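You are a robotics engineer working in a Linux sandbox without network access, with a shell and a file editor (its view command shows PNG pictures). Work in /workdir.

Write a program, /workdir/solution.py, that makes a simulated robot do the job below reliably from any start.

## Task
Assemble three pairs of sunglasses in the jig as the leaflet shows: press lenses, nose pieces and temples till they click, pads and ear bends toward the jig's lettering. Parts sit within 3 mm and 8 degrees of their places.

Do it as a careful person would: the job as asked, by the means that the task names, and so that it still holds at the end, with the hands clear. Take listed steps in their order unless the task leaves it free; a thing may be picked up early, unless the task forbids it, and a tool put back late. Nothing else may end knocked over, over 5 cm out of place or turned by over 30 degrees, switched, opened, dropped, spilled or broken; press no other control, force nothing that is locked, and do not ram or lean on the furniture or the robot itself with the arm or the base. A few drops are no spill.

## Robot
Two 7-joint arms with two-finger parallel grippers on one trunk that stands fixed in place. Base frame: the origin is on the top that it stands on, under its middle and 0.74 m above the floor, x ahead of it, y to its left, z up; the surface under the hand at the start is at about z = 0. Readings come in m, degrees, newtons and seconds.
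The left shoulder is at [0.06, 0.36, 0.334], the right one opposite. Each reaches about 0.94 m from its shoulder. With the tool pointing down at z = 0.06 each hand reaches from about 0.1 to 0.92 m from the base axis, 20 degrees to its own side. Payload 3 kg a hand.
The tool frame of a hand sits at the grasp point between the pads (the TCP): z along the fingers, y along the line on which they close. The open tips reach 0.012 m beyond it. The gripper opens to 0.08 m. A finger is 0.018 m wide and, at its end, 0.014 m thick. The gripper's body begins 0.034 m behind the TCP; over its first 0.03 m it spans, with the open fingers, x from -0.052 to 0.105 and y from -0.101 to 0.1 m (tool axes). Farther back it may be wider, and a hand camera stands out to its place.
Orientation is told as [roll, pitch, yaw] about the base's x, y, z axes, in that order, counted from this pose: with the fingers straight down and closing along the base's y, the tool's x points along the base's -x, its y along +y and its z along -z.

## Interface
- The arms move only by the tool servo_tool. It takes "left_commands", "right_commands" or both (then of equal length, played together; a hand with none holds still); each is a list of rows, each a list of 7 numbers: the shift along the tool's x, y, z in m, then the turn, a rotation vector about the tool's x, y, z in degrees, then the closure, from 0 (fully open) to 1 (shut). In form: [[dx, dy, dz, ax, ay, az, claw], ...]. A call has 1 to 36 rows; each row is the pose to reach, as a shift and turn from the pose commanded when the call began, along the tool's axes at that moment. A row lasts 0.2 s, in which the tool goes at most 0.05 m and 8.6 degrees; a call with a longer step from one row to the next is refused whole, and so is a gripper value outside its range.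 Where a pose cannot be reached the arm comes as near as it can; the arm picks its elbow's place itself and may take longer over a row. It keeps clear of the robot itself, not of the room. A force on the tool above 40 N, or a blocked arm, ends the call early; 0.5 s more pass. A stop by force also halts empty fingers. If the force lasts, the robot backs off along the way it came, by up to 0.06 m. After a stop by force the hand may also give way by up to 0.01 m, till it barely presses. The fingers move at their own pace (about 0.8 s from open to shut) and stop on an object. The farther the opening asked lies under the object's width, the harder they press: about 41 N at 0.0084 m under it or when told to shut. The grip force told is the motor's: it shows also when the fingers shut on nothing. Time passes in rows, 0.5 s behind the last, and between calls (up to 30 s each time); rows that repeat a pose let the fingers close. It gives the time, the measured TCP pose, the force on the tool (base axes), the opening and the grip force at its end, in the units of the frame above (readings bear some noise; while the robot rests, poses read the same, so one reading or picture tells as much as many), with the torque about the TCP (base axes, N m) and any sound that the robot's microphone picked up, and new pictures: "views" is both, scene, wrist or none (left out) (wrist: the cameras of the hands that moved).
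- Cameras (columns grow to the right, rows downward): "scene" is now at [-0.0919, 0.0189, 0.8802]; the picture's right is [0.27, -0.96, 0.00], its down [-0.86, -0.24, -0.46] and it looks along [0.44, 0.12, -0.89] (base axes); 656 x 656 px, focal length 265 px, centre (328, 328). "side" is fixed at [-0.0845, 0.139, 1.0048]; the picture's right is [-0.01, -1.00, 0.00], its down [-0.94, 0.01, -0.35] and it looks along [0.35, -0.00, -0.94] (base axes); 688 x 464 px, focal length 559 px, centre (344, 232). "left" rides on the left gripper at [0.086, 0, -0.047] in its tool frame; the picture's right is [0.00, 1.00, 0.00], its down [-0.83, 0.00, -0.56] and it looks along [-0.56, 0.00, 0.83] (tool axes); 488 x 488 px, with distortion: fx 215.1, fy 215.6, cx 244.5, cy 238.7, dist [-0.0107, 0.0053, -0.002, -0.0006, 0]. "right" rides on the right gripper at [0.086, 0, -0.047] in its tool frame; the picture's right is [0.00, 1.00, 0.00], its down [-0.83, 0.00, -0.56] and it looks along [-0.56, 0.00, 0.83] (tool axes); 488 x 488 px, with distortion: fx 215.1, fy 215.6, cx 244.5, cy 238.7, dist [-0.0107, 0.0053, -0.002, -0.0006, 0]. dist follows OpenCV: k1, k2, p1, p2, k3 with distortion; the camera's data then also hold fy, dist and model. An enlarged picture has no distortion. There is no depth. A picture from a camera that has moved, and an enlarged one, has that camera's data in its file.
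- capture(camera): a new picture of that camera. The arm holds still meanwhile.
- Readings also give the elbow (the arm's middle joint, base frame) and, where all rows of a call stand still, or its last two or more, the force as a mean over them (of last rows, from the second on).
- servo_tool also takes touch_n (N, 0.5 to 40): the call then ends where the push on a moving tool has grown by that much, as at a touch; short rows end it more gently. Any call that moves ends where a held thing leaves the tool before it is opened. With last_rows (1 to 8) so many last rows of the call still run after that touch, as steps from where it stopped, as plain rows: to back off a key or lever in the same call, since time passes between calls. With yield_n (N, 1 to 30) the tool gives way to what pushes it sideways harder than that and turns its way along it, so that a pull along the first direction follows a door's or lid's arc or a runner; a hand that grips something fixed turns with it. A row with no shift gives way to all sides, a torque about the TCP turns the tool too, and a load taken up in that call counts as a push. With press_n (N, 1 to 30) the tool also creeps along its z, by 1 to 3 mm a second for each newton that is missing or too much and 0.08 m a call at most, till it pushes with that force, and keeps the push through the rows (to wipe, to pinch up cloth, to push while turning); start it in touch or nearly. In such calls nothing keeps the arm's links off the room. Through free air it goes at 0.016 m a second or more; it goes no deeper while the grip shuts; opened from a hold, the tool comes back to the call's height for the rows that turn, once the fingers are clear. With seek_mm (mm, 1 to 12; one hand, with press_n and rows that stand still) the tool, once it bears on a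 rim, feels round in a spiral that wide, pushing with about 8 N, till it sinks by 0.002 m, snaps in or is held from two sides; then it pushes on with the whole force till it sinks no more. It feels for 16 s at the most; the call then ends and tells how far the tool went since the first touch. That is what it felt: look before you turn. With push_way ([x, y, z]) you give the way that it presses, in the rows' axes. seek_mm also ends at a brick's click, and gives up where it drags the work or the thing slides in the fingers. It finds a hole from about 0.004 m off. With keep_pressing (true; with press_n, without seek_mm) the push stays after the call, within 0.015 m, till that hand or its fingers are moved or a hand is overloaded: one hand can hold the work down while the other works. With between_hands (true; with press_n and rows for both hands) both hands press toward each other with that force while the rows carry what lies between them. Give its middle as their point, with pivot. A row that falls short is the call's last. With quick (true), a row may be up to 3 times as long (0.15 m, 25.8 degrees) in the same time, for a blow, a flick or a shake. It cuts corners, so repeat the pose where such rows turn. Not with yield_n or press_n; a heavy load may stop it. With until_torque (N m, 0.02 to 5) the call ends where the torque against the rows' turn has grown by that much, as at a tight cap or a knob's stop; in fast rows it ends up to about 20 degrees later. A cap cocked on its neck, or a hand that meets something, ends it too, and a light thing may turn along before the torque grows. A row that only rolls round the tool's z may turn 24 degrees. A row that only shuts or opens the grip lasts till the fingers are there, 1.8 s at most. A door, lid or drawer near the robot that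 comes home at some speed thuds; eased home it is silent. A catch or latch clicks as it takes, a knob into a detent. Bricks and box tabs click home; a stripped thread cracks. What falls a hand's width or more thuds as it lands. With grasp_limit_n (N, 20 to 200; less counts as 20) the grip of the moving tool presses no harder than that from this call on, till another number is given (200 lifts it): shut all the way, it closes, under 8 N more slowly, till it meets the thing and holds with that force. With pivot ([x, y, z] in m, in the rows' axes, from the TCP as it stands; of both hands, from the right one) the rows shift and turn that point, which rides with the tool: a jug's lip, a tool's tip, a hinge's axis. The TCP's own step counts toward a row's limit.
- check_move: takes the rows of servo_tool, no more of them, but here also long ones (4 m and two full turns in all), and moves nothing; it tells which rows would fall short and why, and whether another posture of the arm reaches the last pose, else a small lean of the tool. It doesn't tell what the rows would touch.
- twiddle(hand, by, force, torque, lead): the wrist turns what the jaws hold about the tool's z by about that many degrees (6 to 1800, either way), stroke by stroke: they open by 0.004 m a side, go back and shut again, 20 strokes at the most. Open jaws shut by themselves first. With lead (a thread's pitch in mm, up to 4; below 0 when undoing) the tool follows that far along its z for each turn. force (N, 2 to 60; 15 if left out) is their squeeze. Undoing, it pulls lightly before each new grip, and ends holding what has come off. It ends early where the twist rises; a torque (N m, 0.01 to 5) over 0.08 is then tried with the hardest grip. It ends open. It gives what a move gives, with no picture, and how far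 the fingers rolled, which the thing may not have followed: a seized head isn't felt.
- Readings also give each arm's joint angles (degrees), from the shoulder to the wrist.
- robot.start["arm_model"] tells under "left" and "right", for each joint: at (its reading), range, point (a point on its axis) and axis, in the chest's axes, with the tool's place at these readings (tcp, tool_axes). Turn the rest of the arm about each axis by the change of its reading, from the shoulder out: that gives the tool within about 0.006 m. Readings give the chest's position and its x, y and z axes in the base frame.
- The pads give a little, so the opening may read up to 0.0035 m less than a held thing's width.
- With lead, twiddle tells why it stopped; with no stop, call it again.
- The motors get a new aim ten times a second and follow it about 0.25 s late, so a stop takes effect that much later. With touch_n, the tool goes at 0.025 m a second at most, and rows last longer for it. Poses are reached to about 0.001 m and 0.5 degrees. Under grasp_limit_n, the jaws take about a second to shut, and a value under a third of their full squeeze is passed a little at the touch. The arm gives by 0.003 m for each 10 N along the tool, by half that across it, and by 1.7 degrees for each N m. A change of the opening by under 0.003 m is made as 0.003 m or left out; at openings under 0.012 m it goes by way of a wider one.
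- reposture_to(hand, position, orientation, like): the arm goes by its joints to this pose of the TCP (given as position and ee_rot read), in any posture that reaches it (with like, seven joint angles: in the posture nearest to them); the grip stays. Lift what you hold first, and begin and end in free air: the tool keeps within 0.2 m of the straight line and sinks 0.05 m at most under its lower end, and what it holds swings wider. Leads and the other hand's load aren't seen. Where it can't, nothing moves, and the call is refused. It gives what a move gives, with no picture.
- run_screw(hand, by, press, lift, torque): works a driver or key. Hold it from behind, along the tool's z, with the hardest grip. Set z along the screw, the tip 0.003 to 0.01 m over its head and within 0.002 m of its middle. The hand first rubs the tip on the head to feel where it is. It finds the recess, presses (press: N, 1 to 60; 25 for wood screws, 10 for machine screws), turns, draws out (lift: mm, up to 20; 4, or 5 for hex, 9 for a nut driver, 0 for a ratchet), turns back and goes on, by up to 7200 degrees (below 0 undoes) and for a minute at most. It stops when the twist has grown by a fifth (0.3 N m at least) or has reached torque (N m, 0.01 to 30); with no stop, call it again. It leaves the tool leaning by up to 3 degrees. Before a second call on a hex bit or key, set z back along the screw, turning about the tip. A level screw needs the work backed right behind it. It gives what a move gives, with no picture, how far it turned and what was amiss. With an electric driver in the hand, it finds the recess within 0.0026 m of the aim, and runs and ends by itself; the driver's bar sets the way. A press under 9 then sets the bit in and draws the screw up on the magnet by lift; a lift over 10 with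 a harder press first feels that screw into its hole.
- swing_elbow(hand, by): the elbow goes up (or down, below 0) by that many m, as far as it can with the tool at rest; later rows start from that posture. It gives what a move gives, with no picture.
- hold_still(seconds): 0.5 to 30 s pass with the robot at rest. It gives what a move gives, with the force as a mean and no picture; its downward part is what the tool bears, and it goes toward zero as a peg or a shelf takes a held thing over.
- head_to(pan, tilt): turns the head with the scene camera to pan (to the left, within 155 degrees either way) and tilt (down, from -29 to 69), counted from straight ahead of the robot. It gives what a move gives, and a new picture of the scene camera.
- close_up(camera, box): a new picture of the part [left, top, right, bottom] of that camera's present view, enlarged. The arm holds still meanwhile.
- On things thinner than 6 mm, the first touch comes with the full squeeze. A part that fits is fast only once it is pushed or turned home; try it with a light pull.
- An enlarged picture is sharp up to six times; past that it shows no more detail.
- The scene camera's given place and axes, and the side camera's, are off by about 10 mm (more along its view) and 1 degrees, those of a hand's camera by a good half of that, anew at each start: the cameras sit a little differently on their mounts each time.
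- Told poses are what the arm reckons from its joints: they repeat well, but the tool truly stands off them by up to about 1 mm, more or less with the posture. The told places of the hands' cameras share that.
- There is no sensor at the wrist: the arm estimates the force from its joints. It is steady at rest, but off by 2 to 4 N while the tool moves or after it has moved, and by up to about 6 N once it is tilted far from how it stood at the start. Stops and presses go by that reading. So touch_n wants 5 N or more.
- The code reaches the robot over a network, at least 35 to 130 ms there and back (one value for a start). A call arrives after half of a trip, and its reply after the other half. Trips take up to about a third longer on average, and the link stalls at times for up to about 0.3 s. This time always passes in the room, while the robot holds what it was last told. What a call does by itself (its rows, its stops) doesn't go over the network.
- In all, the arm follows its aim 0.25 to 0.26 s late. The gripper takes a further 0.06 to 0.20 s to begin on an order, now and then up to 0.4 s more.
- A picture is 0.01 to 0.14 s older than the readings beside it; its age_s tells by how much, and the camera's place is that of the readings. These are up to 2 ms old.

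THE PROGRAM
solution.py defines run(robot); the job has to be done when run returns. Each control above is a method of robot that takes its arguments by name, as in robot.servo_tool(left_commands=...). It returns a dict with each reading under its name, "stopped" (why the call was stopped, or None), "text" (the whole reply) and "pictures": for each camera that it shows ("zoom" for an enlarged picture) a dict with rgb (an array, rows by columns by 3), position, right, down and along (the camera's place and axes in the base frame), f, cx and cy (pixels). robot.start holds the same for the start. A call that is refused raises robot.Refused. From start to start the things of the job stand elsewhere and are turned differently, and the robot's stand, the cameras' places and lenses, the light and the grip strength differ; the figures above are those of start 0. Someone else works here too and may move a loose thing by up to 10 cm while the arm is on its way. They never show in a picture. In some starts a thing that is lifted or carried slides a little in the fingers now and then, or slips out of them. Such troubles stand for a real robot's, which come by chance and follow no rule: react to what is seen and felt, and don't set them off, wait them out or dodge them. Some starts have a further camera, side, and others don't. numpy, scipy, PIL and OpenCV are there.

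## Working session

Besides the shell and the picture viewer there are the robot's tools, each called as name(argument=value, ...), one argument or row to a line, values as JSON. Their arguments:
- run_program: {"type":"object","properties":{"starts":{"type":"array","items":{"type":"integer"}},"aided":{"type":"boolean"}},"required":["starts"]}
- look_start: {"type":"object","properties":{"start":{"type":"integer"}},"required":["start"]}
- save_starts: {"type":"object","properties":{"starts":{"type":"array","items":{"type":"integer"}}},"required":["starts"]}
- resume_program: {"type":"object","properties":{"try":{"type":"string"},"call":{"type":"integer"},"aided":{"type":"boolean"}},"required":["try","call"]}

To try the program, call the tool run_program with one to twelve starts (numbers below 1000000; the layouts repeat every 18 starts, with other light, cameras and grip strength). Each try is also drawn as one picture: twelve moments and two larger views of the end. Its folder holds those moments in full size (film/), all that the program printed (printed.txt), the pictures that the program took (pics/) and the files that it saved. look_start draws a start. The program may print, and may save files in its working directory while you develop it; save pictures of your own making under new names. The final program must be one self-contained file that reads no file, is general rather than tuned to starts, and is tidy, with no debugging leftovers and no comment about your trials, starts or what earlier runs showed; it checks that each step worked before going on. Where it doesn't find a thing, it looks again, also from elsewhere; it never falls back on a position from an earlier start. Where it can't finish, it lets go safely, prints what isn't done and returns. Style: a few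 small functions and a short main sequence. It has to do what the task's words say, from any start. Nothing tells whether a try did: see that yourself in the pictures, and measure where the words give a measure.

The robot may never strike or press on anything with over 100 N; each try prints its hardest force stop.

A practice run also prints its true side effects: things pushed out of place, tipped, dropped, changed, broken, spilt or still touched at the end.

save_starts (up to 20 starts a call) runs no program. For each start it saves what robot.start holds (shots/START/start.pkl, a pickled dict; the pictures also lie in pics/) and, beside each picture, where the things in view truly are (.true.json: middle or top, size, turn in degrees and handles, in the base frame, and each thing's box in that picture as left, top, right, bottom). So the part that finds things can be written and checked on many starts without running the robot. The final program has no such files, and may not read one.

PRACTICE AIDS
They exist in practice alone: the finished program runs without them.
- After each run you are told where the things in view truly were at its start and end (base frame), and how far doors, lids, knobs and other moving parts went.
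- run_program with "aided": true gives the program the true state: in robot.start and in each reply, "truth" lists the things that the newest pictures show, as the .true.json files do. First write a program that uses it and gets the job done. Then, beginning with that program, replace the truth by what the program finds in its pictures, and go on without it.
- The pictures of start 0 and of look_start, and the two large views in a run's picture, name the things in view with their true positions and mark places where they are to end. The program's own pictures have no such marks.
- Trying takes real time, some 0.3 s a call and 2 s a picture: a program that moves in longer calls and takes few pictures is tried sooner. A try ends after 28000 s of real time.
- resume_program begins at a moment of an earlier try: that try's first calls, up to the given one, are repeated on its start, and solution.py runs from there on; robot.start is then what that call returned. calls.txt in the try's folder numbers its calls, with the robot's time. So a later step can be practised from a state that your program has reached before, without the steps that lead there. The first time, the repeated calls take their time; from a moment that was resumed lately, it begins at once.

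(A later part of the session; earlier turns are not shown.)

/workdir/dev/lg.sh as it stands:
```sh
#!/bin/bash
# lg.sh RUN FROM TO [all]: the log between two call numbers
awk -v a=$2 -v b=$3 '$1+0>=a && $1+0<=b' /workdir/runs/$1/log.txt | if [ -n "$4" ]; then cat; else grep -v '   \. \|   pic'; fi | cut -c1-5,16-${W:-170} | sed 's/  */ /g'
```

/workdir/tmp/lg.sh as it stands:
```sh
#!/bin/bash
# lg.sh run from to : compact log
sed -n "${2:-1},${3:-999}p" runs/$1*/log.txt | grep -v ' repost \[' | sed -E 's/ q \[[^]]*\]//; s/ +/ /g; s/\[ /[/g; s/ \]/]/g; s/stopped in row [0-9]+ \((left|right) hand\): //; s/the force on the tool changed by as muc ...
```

View /workdir/tmp/a.png

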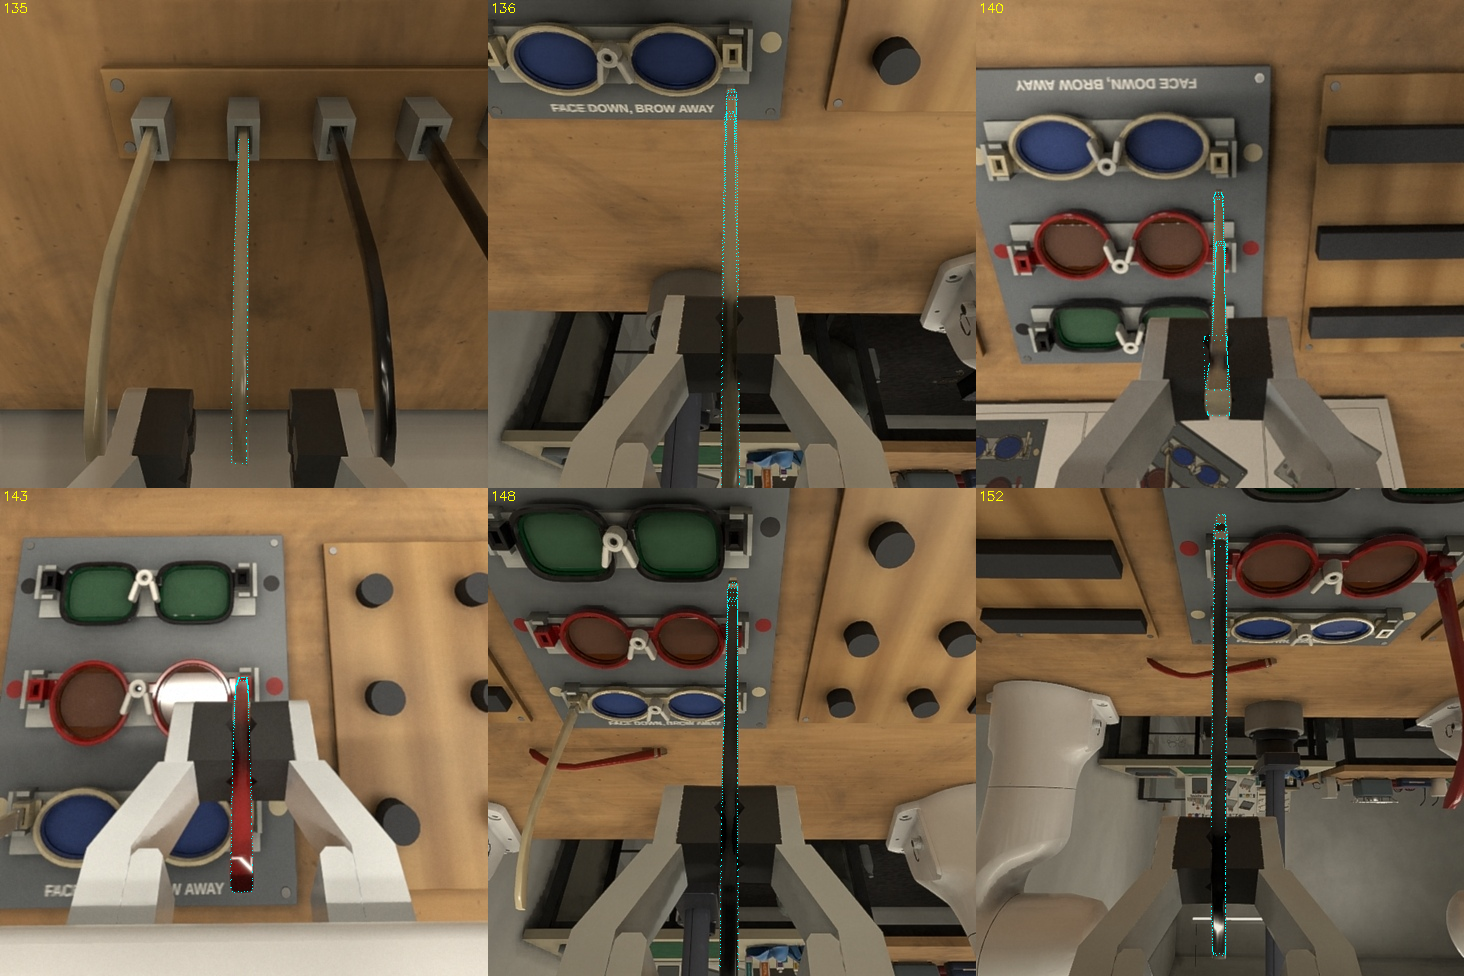

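```bash
cd /workdir && for s in 18 20 21 23; do echo == $s; grep -B2 -m2 'PRINT Trying.*\(gripped\|put down\|longer\)' runs/023_start$s/log.txt | cut -c1-5,16-150 | sed 's/  */ /g'; grep -v '   \. \|   pic' runs/023_start$s/log.txt | grep -B4 -m2 'PRINT Trying.*\(gripped\|put down\|longer\)' | grep 'sight\|fit\|HOLD'| cut -c1-5,16-170 | sed 's/  */ /g'; done; n=$(grep -m1 slipped runs/023_start21/log.txt | awk '{print $1}'); dev/lg.sh 023_start21 $((n-12)) $((n+6)) all
```

```text
== 18
 193 fit black front [64] [-166.5 -99.4 45.9][ -1.6 -5.2 179.6] d [ 1.6 -0.4 1. -1.5 -5.2 -0.4] sup 0.49
 193 HOLD black front [ 0.7 -0.2 0.4 1.9 -5.4 0. ]
 193 PRINT Trying again: the black front cannot be put down as it is held.
--
 462 ASIDE nose piece
 462 plan nose piece None
 462 PRINT Trying again: the nose piece cannot be gripped where it lies.
 183 fit black front [63] [123.9 145. 4.5][ 2.1 -12. -179.7] d [-0.4 0.3 -1.1 0.6 -0.7 -0.7] sup 0.46
 193 fit black front [64] [-165.6 -99.1 45.4][ -2. -5.3 -179.6] d [ 0.7 -0.6 0.5 -1.8 -5.4 0.3] sup 0.44
 193 fit black front [64] [-166.5 -99.4 45.9][ -1.6 -5.2 179.6] d [ 1.6 -0.4 1. -1.5 -5.2 -0.4] sup 0.49
 193 HOLD black front [ 0.7 -0.2 0.4 1.9 -5.4 0. ]
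 462 sight nose piece [107, 108] 0.47 0.47 0.46 0.46 0.45 0.44 0.11 0.10 0.09 0.08 [144.8 -41.8 5. ][ 0.4 1. -128.9] TRUE d[ 321. -106.3 0. ] til
== 20
 182 ASIDE nose piece
 182 plan nose piece None
 182 PRINT Trying again: the nose piece cannot be gripped where it lies.
--
 431 pic 101 r
 431 fit nose piece [101] [ -90.8 -316.9 13.3][ -10.4 -16.2 -152.8] d [ 0.4 0.4 -0.5 -3. 3.2 4.4] sup 0.25
 431 PRINT Trying again: the nose piece is no longer where it was.
 182 sight nose piece [60, 61] 0.38 0.38 0.38 0.38 0.38 0.27 0.09 0.09 0.08 0.03 [102.2 -65. 12.4][ 0.9 0.7 -117.3] TRUE d[169. 27.3 -0.2] tilt 0
 419 sight nose piece [99, 100] 0.28 0.26 0.25 0.24 0.23 0.21 0.14 0.14 0.09 0.08 [ -90.4 -316.3 13.6][ -6.2 -20. -156.9] TRUE d[-2.3 -1.8 -1.7] tilt 30
 431 fit nose piece [101] [ -90.8 -316.9 13.3][ -10.4 -16.2 -152.8] d [ 0.4 0.4 -0.5 -3. 3.2 4.4] sup 0.25
== 21
 395 ASIDE green lens
 395 plan green lens None
 395 PRINT Trying again: the green lens cannot be gripped where it lies.
--
 401 ASIDE green lens
 401 plan green lens None
 401 PRINT Trying again: the green lens cannot be gripped where it lies.
 395 sight green lens [89, 90] 0.49 0.47 0.46 0.44 0.44 0.44 0.44 0.43 0.43 0.42 0.34 0.33 0.32 0.30 0.24 0.22 0.22 0.20 0.18 0.17 0.16 0.13 [ 74.4 -31.3 9
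 401 sight green lens [91, 92] 0.44 0.43 0.42 0.40 0.39 0.39 0.38 0.36 0.36 0.35 0.35 0.35 0.35 0.34 0.34 0.30 0.27 0.25 0.22 0.22 0.19 0.19 [ 71. -33. 9
== 23
 449 ASIDE green lens
 449 plan green lens None
 449 PRINT Trying again: the green lens cannot be gripped where it lies.
--
 454 ASIDE green lens
 454 plan green lens None
 454 PRINT Trying again: the green lens cannot be gripped where it lies.
 449 sight green lens [107, 108] 0.54 0.54 0.54 0.54 0.54 0.54 0.54 0.53 0.53 0.53 0.52 0.50 0.39 0.33 0.29 0.29 0.19 0.17 0.15 0.14 0.14 0.10 [ -76.2 -259. 
 454 sight green lens [109, 110] 0.57 0.55 0.55 0.55 0.55 0.55 0.55 0.54 0.54 0.54 0.54 0.37 0.31 0.30 0.30 0.30 0.30 0.28 0.16 0.14 0.13 0.11 [ -76.4 -259.1
 338 . servo r {'touch_n': 6} [ 293. -311.6 35.4] [ 0 0 90] F [0 0 1] w49.5 
 339 . servo r {'grasp_limit_n': 22} [ 292.8 -312.5 35.3] [ 0 0 90] F [0 0 1] w37.0 
 340 . servo r [ 293.3 -312.2 75.4] [ 0 0 90] F [0 0 0] w37.0 
 341 . repos r [ 378.4 -236. 67.8] [-12 -1 92] F [-1 -1 1] w37.0 q[ 51 15 -43 155 -102 -9 22] 
 342 . repos r [ 439.6 -187.9 71.7] [-16 2 90] F [ 0 -2 0] w37.0 q[ 44 15 -27 152 -70 0 -3] 
 343 . repos r [ 460.5 -154.6 73.9] [-12 4 89] F [ 0 -1 0] w37.0 q[ 38 15 -13 149 -36 10 -29] 
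 344 . repos r [ 438.4 -113.8 72.7] [ 0 0 90] F [ 1 -1 1] w37.0 q[ 32 15 1 146 -1 19 -56] 
 345 . repos r [ 438.5 -113.9 72.7] [ 0 0 90] F [ 1 -1 0] w37.0 q[ 32 15 1 146 -1 19 -56] 
 346 pic 82 r
 346 fit green lens [82] [ 73.5 -32.1 60.7][ 0.3 -0.2 0.2] d [ 0. 0.4 -0.2 0.4 -0.1 0.1] sup 0.84
 346 fit green lens [82] [ 73.5 -32.1 60.7][ 0.3 -0.2 0.1] d [ 0. 0.3 -0.2 0.4 -0.1 0. ] sup 0.84
 346 HOLD green lens [ 0.3 -0. -0.2 -0.1 0.4 0.1]
 347 pic 83 r
 347 fit black front [83] [72. -0.1 12.8][ 0. -0. 0.2] d [-0.5 -0.5 -0.2 0. -0. -0.1] sup 0.60
 348 . servo r [ 437.4 -115. 72.6] [ 0 0 90] F [ 1 -1 0] w37.0 
 349 . servo r {'touch_n': 8} [ 437.7 -115. 43.8] [ 0 0 90] F [0 0 2] w37.0 
 350 . servo r {'touch_n': 6} [ 437.3 -114.7 35.6] [ 0 1 90] F [ 1 -1 1] w27.1 STOP stopped in row 7 (right hand): the held thing left the tool; the c
 350 PRINT Trying again: a green lens slipped out of the fingers.
 351 . servo r [ 437.2 -114.5 65.8] [ 0 1 90] F [ 0 -1 0] w0.0 
 351 WORK green lens black (0, 33, 2.6)
 352 . repos r [ 343.3 -189.6 145.1] [ 0 17 45] F [ 2 -1 0] w0.0 q[ 35 -8 -3 157 -5 47 -8] 
 353 pic 84 r
 354 . repos r [ 420.3 -199.1 167.8] [-20 -2 40] F [0 0 0] w0.0 q[ 26 -9 0 158 -41 30 23] 
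 355 . repos r [ 431.8 -179. 186.2] [-23 -20 45] F [ 1 -1 0] w0.0 q[ 18 -11 3 160 -76 13 53] 
 356 . repos r [ 376.5 -179. 178.9] [-13 -26 47] F [2 1 2] w0.0 q[ 10 -12 5 162 -109 -4 81] 
```

```bash
cd /workdir && grep 'WORK\|PRINT\|REFUSED\|STOP.*passed\|STOP.*block' runs/023_start28/log.txt | cut -c1-5,16-130 | sed 's/  */ /g' | head -60
```

```text
 134 . repos l [616.2 12.2 438.3] [ 0 16 -125] F [ 0 -2 -2] w79.8 q[ 36 18 1 79 -17 84 -85] stopped (left
 135 . repos l [614.7 20.7 438.4] [ 1 17 -122] F [-2 1 -2] w79.8 q[ 36 17 1 82 -17 82 -83] stopped (left
 136 . repos l [615.1 33.3 439.7] [ 1 17 -122] F [ 0 0 -2] w79.8 q[ 35 15 1 84 -18 81 -84] stopped (left
 137 . repos l [617.3 56.7 443.5] [ 2 17 -124] F [-3 1 -1] w79.8 q[ 33 12 1 88 -18 79 -87] stopped (left
 138 . repos l [615.2 69.6 442.8] [ 4 18 -120] F [ 1 1 -1] w79.8 q[ 33 10 0 92 -18 77 -83] stopped (left
 139 . repos l [615.3 77.6 443.1] [ 4 17 -118] F [ 0 -1 -1] w79.8 q[ 32 9 0 93 -18 76 -82] stopped (left
 140 . repos l [618.9 107.3 444.6] [ 4 18 -123] F [0 0 0] w79.8 q[ 30 6 -1 97 -18 73 -89] stopped (left ha
 141 . repos l [617.9 112.6 444.4] [ 4 18 -121] F [ 1 0 -1] w79.8 q[ 30 5 -1 98 -18 73 -88] stopped (left
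 142 . repos l [615.9 120.5 443.4] [ 7 18 -115] F [0 0 0] w79.8 q[ 30 4 -1 100 -19 71 -82] stopped (left ha
 143 . repos l [621. 138.1 444.1] [ 7 19 -121] F [ 0 0 -1] w79.8 q[ 28 2 -2 103 -19 68 -89] stopped (left
 144 . repos l [619.1 145.4 443.9] [ 8 18 -117] F [ 0 -1 0] w79.8 q[ 28 1 -2 104 -19 68 -86] stopped (left
 145 . repos l [624.4 169.4 444.8] [ 8 20 -122] F [ 0 0 -1] w79.8 q[ 26 -1 -3 107 -20 64 -93] stopped (left
 145 WORK red front red (0, 0, 13)
 181 WORK cream front cream (-72, 0, 13)
 223 WORK black front black (72, 0, 13)
 248 WORK black front black (72, 0, 13)
 265 PRINT Trying again: the left arm found no way.
 273 WORK black front black (72, 0, 13)
 296 PRINT Trying again: the left arm found no way.
 313 WORK black front black (72, 0, 13)
 335 PRINT Trying again: the left arm found no way.
 352 WORK black front black (72, 0, 13)
 381 PRINT Trying again: the left arm found no way.
 398 WORK black front black (72, 0, 13)
 429 REFUSED reposture_to it found no way there; nothing moved {'position': array([0.4, 0.6, 0.3]), 'like': array([-
 430 REFUSED reposture_to it found no way there; nothing moved {'position': array([0.4, 0.6, 0.3]), 'like': array([-
 450 WORK blue lens cream (0, -33, 2.6)
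 485 WORK blue lens cream (0, 33, 2.6)
 504 REFUSED reposture_to it found no way there; nothing moved {'position': array([0.2, 0.3, 0.1]), 'like': array([1
 506 REFUSED reposture_to it found no way there; nothing moved {'position': array([0.2, 0.3, 0.2]), 'like': array([1
 507 REFUSED reposture_to it found no way there; nothing moved {'position': array([0.2, 0.3, 0.4]), 'like': array([1
 510 REFUSED reposture_to it found no way there; nothing moved {'position': array([0.2, 0.3, 0.1]), 'like': array([1
 513 REFUSED reposture_to it found no way there; nothing moved {'position': array([0.2, 0.3, 0.1]), 'like': array([1
 516 REFUSED reposture_to it found no way there; nothing moved {'position': array([0.2, 0.3, 0.3]), 'like': array([1
 516 PRINT Trying again: the left arm found no way.
 525 WORK brown lens red (0, -33, 2.6)
 557 WORK brown lens red (0, 33, 2.6)
 592 WORK green lens black (0, -33, 2.6)
 632 WORK green lens black (0, 33, 2.6)
 666 WORK blue lens cream (0, 33, 2.6)
 698 PRINT Trying again: the blue lens did not click.
 699 WORK blue lens cream (0, 33, 2.6)
 702 PRINT Trying again: the blue lens is no longer where it was.
 703 WORK blue lens cream (0, 33, 2.6)
 705 PRINT Trying again: the blue lens is no longer where it was.
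 706 WORK blue lens cream (0, 33, 2.6)
 708 PRINT Trying again: the blue lens is no longer where it was.
 709 WORK blue lens cream (0, 33, 2.6)
 711 PRINT Trying again: the blue lens is no longer where it was.
 712 WORK blue lens cream (0, 33, 2.6)
 714 PRINT Trying again: the blue lens is no longer where it was.
 715 WORK blue lens cream (0, 33, 2.6)
 717 PRINT Trying again: the blue lens is no longer where it was.
 718 PRINT Stopped: gave up on a blue lens.
 718 PRINT Not done: blue lens of the cream pair, nose piece of the cream pair, nose piece of the red pair, nose piece 
```

```bash
cd /workdir && W=330 dev/lg.sh 023_start28 131 134 all; grep -n 'stopped\|STOP' runs/023_start28/calls.txt | head -2 | cut -c1-400; W=150 dev/lg.sh 023_start28 223 273 all | grep -v 'pic\|sight' | head -60
```

```text
 131 . repos l [ 524.8 -147.1 324.8] [ 0 17 -135] F [ 0 0 -1] w79.8 q[ 50 27 2 83 -18 74 -77] 
 132 pic 50 l
 133 . repos l [ 524.9 -146.9 419. ] [ 0 17 -135] F [ 0 0 -1] w79.8 q[ 50 26 3 70 -18 86 -80] 
 134 . repos l [616.2 12.2 438.3] [ 0 16 -125] F [ 0 -2 -2] w79.8 q[ 36 18 1 79 -17 84 -85] stopped (left hand): the force on the tool passed its limit at 40 N (the readings are from after the stop); the commanded pose is now the measured one STOP ol passed its limit at 40 N (the readings are from after 
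 223 DONE cream front [-72.3 0. 13. ][ 0. 0. -0.2]
 223 WORK black front black (72, 0, 13)
 224 . repos l [367.7 241.9 138.6] [ 0 0 -180] F [ 0 0 -2] w52.2 q[ 22 -13 -1 169 -1 25 -158] 
 226 . repos l [473.7 258.6 306.7] [ 0 0 -120] F [ 0 -1 -2] w52.2 q[ 13 -19 1 143 0 56 -106] 
 227 . repos l [472.4 310.9 515.3] [ 0 0 -60] F [ 1 -1 -3] w52.2 q[ 6 -25 0 118 0 88 -53] 
 228 . repos l [349.4 359.9 699.8] [0 0 0] F [ 0 0 -4] w52.2 q[ 0 -31 0 92 0 119 0] 
 229 . repos r [559.8 -55. 464.8] [0 0 0] F [1 2 2] w79.8 q[29 4 2 94 0 82 32] 
 230 . repos r [375.3 243.9 105.3] [0 0 0] F [4 1 1] w79.8 q[62 39 0 96 0 45 63] 
 231 ASIDE nose piece
 232 . repos r [382.3 245.4 87.2] [ 0 0 52] F [4 0 0] w79.8 q[61 42 2 94 -1 44 11] 
 233 . repos r [389.6 245.7 67.2] [ 0 -1 103] F [0 1 1] w79.8 q[ 59 44 2 93 -1 42 -41] 
 234 . servo r [389.2 246.2 67. ] [ 0 -1 103] F [1 1 1] w30.4 
 235 fit nose piece [67] [ 81.3 -30.1 17.6][ 0.7 1.2 -60.3] d [-0.1 0.7 -0.1 0.8 0.1 -0.7] sup 0.60
 236 . servo r [389.8 246.7 67.2] [ 0 -1 102] F [1 1 2] w30.4 
 237 . servo r {'touch_n': 8} [389.8 246.7 44.3] [ 0 -1 102] F [1 0 0] w30.4 
 238 . servo r {'touch_n': 6} [389.5 246.7 26.5] [ 0 -1 102] F [ 1 -1 2] w30.4 
 239 . servo r {'grasp_limit_n': 22} [390. 246.8 26.5] [ 0 -1 102] F [2 1 1] w19.1 
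 240 . servo r [390.1 246.8 66.4] [ 0 -1 102] F [1 0 2] w19.1 
 241 . repos r [251. 162.1 61.2] [ 0 0 133] F [-1 2 0] w19.1 q[ 67 28 3 125 -3 26 -60] 
 242 . repos r [141.3 17.2 58.8] [ 0 0 163] F [1 2 1] w19.1 q[ 74 12 3 158 -2 11 -84] 
 243 fit nose piece [68] [-165. -249.9 51. ][-1. -3.1 -0.1] d [ 0.2 0.6 0.9 -1. -3.3 -0.1] sup 0.62
 243 fit nose piece [68] [-164.9 -249.9 51. ][-1.1 -3. 0. ] d [ 0.3 0.6 1. -1.2 -3.2 0. ] sup 0.60
 243 HOLD nose piece [ 0.5 0.7 0.4 -0. -3.4 -0.1]
 244 . servo r [141.1 16.9 58.8] [ 0 -4 163] F [2 0 1] w19.1 
 245 . servo r {'touch_n': 8} [142. 16.7 28.9] [ 0 -4 163] F [3 0 2] w19.1 
 246 . servo r {'touch_n': 6} [142. 17.6 13.6] [ 0 -4 163] F [1 2 3] w19.1 STOP l changed by as much as was asked; the commanded 
 246 GAP nose piece 0.5
 247 . servo r [141.7 17.2 13.5] [ 0 -4 163] F [1 1 2] w30.1 
 248 . servo r [141.7 16.7 58.5] [ 0 -4 162] F [1 2 0] w30.1 
 248 WORK black front black (72, 0, 13)
 249 . repos r [363.5 28.6 244.6] [ 2 -2 110] F [1 1 0] w30.1 q[ 53 -3 -2 136 4 47 -61] 
 250 . repos r [ 476.4 -150.1 488.4] [ 1 0 56] F [1 2 2] w30.1 q[ 22 -17 4 114 2 83 -31] 
 251 . repos r [ 349.6 -360.2 700.1] [0 0 0] F [1 0 0] w30.1 q[ 0 -31 0 92 0 119 0] 
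 252 . repos l [237.2 683.6 467.9] [ 7 4 18] F [ 1 -1 -2] w52.2 q[-13 -43 -31 131 -28 90 -18] 
 253 . repos l [132.7 639.6 188.3] [0 0 0] F [-1 0 0] w52.2 q[-25 -57 -63 170 -58 62 -35] 
 255 . repos l [ 72.9 677.7 213.9] [ -5 -1 -22] F [ 2 -1 -2] w52.2 q[-60 -31 -31 164 -21 51 -93] 
 256 . repos l [ 60.6 706.9 137.6] [ 0 -15 -45] F [ 0 -1 0] w52.2 q[ -95 -6 2 158 16 41 -151] 
 258 . repos l [133.3 678.7 82.8] [ 0 -14 -31] F [-1 1 -1] w52.2 q[ -85 1 8 164 35 23 -141] 
 259 . repos l [126.3 635.9 52.7] [ 0 0 -16] F [ 2 0 -2] w52.2 q[ -32 8 -30 170 53 5 -131] 
 260 fit black front [71] [-186.3 367.2 0.1][ 0.1 -0. -16.6] d [-0.2 0.1 0.2 0.1 0.3 0. ] sup 0.64
 261 . servo l [126.4 636.1 52.7] [ 0 0 -16] F [ 1 0 -2] w52.2 
 262 . servo l {'touch_n': 8} [127. 636.3 30.5] [ 0 0 -16] F [ 0 0 -2] w52.2 
 263 . servo l {'touch_n': 6} [126.5 636. 12.7] [ 0 0 -16] F [0 0 1] w52.2 
 264 . servo l {'grasp_limit_n': 22} [126.5 636. 12.6] [ 0 0 -16] F [0 0 1] w22.3 
 265 . servo l [126.5 636.4 52.5] [ 0 0 -16] F [-1 -1 -3] w22.3 
 265 PRINT Trying again: the left arm found no way.
 266 . servo l [127. 635.7 82. ] [ 0 0 -16] F [-1 -1 -4] w22.3 
 267 . repos l [126. 636. 57.3] [ 0 0 -16] F [ 0 -1 -3] w22.3 q[ -12 8 -48 170 58 8 -134] 
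 268 fit black front [72] [-187.1 366.1 44.6][ 0.1 -0.1 -16.6] d [ 0. -0.9 -0.1 -0.1 0.2 -0.1] sup 0.57
 268 fit black front [72] [-187.1 366.1 44.7][ 0.1 -0.1 -16.5] d [-0. -0.9 -0.1 -0.1 0.2 -0. ] sup 0.59
 268 HOLD black front [ 0.1 0.9 -0.1 -0.1 -0.2 -0.1]
 269 . servo l [127.2 636.8 57. ] [ 0 0 -16] F [ 0 -1 -3] w22.3 
 270 . servo l {'touch_n': 8} [127.1 636.8 28. ] [ 0 0 -16] F [1 0 0] w22.3 
 271 . servo l {'touch_n': 6} [127.4 636.6 12.5] [ 0 0 -16] F [0 0 0] w22.3 STOP l changed by as much as was asked; the commanded 
 271 GAP black front -0.2
 272 . servo l [127.4 636.6 12.4] [ 0 0 -16] F [0 0 0] w52.4 
 273 . servo l [126.3 637. 57.9] [ 0 0 -16] F [ 1 0 -3] w52.4 
 273 WORK black front black (72, 0, 13)
```

```bash
cd /workdir && W=190 dev/lg.sh 023_start28 499 517 all | grep -v 'pic\|sight'; echo; W=150 dev/lg.sh 023_start28 678 705 all | grep -v 'repos'
```

```text
 499 . servo l {'touch_n': 6} [314. 107. 36.7] [ 1 39 -89] F [-2 -1 2] w47.4 
 500 . servo l {'grasp_limit_n': 22} [314. 107. 36.7] [ 1 39 -89] F [-2 -1 2] w32.7 
 501 . servo l [313.6 107. 75.4] [ 1 39 -89] F [-2 -1 -3] w32.7 
 502 . repos l [334.2 244.5 248.6] [ 21 39 -68] F [ 0 -1 -3] w32.7 q[ 75 -26 -31 156 -44 85 -5] 
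 503 . repos l [242.3 300.1 176.2] [ 0 40 -90] F [0 0 0] w32.7 q[102 -64 -68 170 -62 108 3] 
 504 REFUSED reposture_to it found no way there; nothing moved {'position': array([0.2, 0.3, 0.1]), 'like': array([112.4, -59.6, -89.6, 170. , -76.7, 99.6, 9.6])}
 505 . repos l [242.5 300. 219.9] [ 0 40 -90] F [-1 -1 -3] w32.7 q[100 -66 -57 169 -54 112 0] 
 506 REFUSED reposture_to it found no way there; nothing moved {'position': array([0.2, 0.3, 0.2]), 'like': array([110.4, -83.4, -65.4, 166.4, -57.9, 128.7, 10.5])}
 507 REFUSED reposture_to it found no way there; nothing moved {'position': array([0.2, 0.3, 0.4]), 'like': array([111.2, -71.3, -35.9, 144.7, -33.1, 140.2, 2. ])}
 508 . repos l [242. 299.7 227.2] [ 0 40 -90] F [ 0 0 -3] w32.7 q[ 96 -63 -53 169 -51 110 -3] 
 509 . repos l [375.9 375.3 242.9] [ 7 38 -56] F [-1 -1 -2] w32.7 q[ 87 -51 -67 149 -58 105 -2] 
 510 REFUSED reposture_to it found no way there; nothing moved {'position': array([0.2, 0.3, 0.1]), 'like': array([112.4, -59.6, -89.6, 170. , -76.7, 99.6, 9.6])}
 511 . repos l [267.5 290.3 413.8] [ 19 20 -44] F [ 0 0 -2] w32.7 q[105 -75 -35 145 -38 131 37] 
 512 . repos l [242.4 299.5 213.8] [ 0 40 -90] F [0 0 0] w32.7 q[108 -80 -65 167 -58 125 8] 
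 513 REFUSED reposture_to it found no way there; nothing moved {'position': array([0.2, 0.3, 0.1]), 'like': array([112.4, -59.6, -89.6, 170. , -76.7, 99.6, 9.6])}
 514 . repos l [380.2 318.1 303.8] [ 12 32 -54] F [-2 0 -3] w32.7 q[ 95 -56 -59 144 -53 112 6] 
 515 . repos l [493.8 355. 440.7] [ 22 16 -28] F [-2 0 -2] w32.7 q[ 90 -44 -56 120 -53 109 10] 
 516 REFUSED reposture_to it found no way there; nothing moved {'position': array([0.2, 0.3, 0.3]), 'like': array([115.4, -84.5, -52. , 158.5, -44.3, 137.2, 12.4])}
 516 PRINT Trying again: the left arm found no way.
 517 . servo l [494.2 354.5 470.4] [ 22 16 -28] F [-1 -1 -2] w32.7 

 678 pic 123 l
 678 fit blue lens [123] [ -0.7 -160.7 24.3][-0.6 -0.7 -0.2] d [-0.6 -0.4 1. -1.8 0.3 -1.1] sup 1.01
 679 . servo l [314.7 107.8 75.9] [ 1 40 -89] F [ 0 0 -2] w46.5 
 680 . servo l {'touch_n': 8} [314.5 107.7 54.7] [ 1 39 -90] F [-1 0 0] w46.5 
 681 . servo l {'touch_n': 6} [314.6 107.6 36.9] [ 1 39 -90] F [-1 -1 0] w46.5 
 682 . servo l {'grasp_limit_n': 22} [314.6 107.6 36.9] [ 1 39 -90] F [-1 -1 0] w32.7 
 683 . servo l [314.5 108. 76. ] [ 1 39 -90] F [-1 -2 -4] w32.7 
 687 pic 124 l
 687 fit blue lens [124] [-72.5 33.6 165.4][0.2 1.7 0.6] d [-0.8 0.7 0.5 0. 1.7 0.5] sup 0.85
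 687 fit blue lens [124] [-72.5 33.6 165.6][0.8 1.7 0.6] d [-0.8 0.7 0.6 0.6 1.7 0.5] sup 0.84
 687 HOLD blue lens [-0.8 0.4 -0.1 -1.7 -0. -0.7]
 688 pic 125 l
 688 fit cream front [125] [-72.4 0.3 13. ][-0. -0. -0.2] d [-0.1 0.3 0. -0. -0. -0.1] sup 0.67
 689 . servo l [242.2 300.8 177.6] [ 2 40 -89] F [ 0 0 -1] w32.7 
 690 . servo l {'touch_n': 8} [242.5 300.9 142. ] [ 2 40 -90] F [0 0 0] w32.7 left hand out of reach, approached as far as the arm ca
 691 . servo l {'touch_n': 6} [242.5 300.9 142. ] [ 2 40 -89] F [0 0 0] w32.7 left hand out of reach, approached as far as the arm ca
 691 GAP blue lens 114.3
 692 . servo l [242.5 300.9 142. ] [ 2 40 -89] F [0 0 0] w45.8 heard: thud 
 693 . servo l [242.3 301. 177.1] [ 2 40 -89] F [-1 1 -3] w45.8 
 694 . servo l [242.3 300.9 177. ] [ 2 40 -89] F [-1 1 -3] w0.2 
 695 . servo l [242.3 300.9 177. ] [ 2 40 -89] F [-1 1 -3] w0.2 
 696 . servo l {'touch_n': 8} [242.1 301. 144.7] [ 2 40 -89] F [-1 -2 0] w0.2 left hand out of reach, approached as far as the arm 
 697 . servo l {'touch_n': 6} [242.1 301. 144.7] [ 2 40 -89] F [-1 -2 0] w0.2 left hand out of reach, approached as far as the arm 
 698 . servo l [242.1 300.9 177.2] [ 2 40 -89] F [-1 0 -3] w0.2 
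 698 PRINT Trying again: the blue lens did not click.
 699 . servo l [241.7 301.3 207.1] [ 2 40 -89] F [-1 0 -4] w0.2 
 699 WORK blue lens cream (0, 33, 2.6)
 699 plan blue lens left cost 1.0 open 46 pick [-72.1 31.8 142.6][ -0.3 39.9 -90.6] put [-72.2 31.1 33.3][ -0. 40. -90.2]
 701 . servo l [242.3 301.6 182.5] [ 0 40 -90] F [-1 1 0] w46.2 
 702 pic 126 l
 702 fit blue lens [126] [-74.4 34.5 130.4][ 1.4 0. -0.9] d [-2.3 0.8 0.5 1.5 -0.2 -0.5] sup 0.21
 702 PRINT Trying again: the blue lens is no longer where it was.
 703 . servo l [242.2 301.5 212.9] [ 0 40 -90] F [-1 -1 -4] w46.2 
 703 WORK blue lens cream (0, 33, 2.6)
 703 plan blue lens left cost 1.0 open 46 pick [-72.1 31.8 142.6][ -0.3 39.9 -90.6] put [-72.2 31.1 33.3][ -0. 40. -90.2]
 705 pic 127 l
 705 fit blue lens [127] [-74.5 34.2 130.3][ 0.9 -0.7 -1.3] d [-2.4 0.5 0.4 0.9 -0.9 -0.9] sup 0.22
 705 PRINT Trying again: the blue lens is no longer where it was.
```

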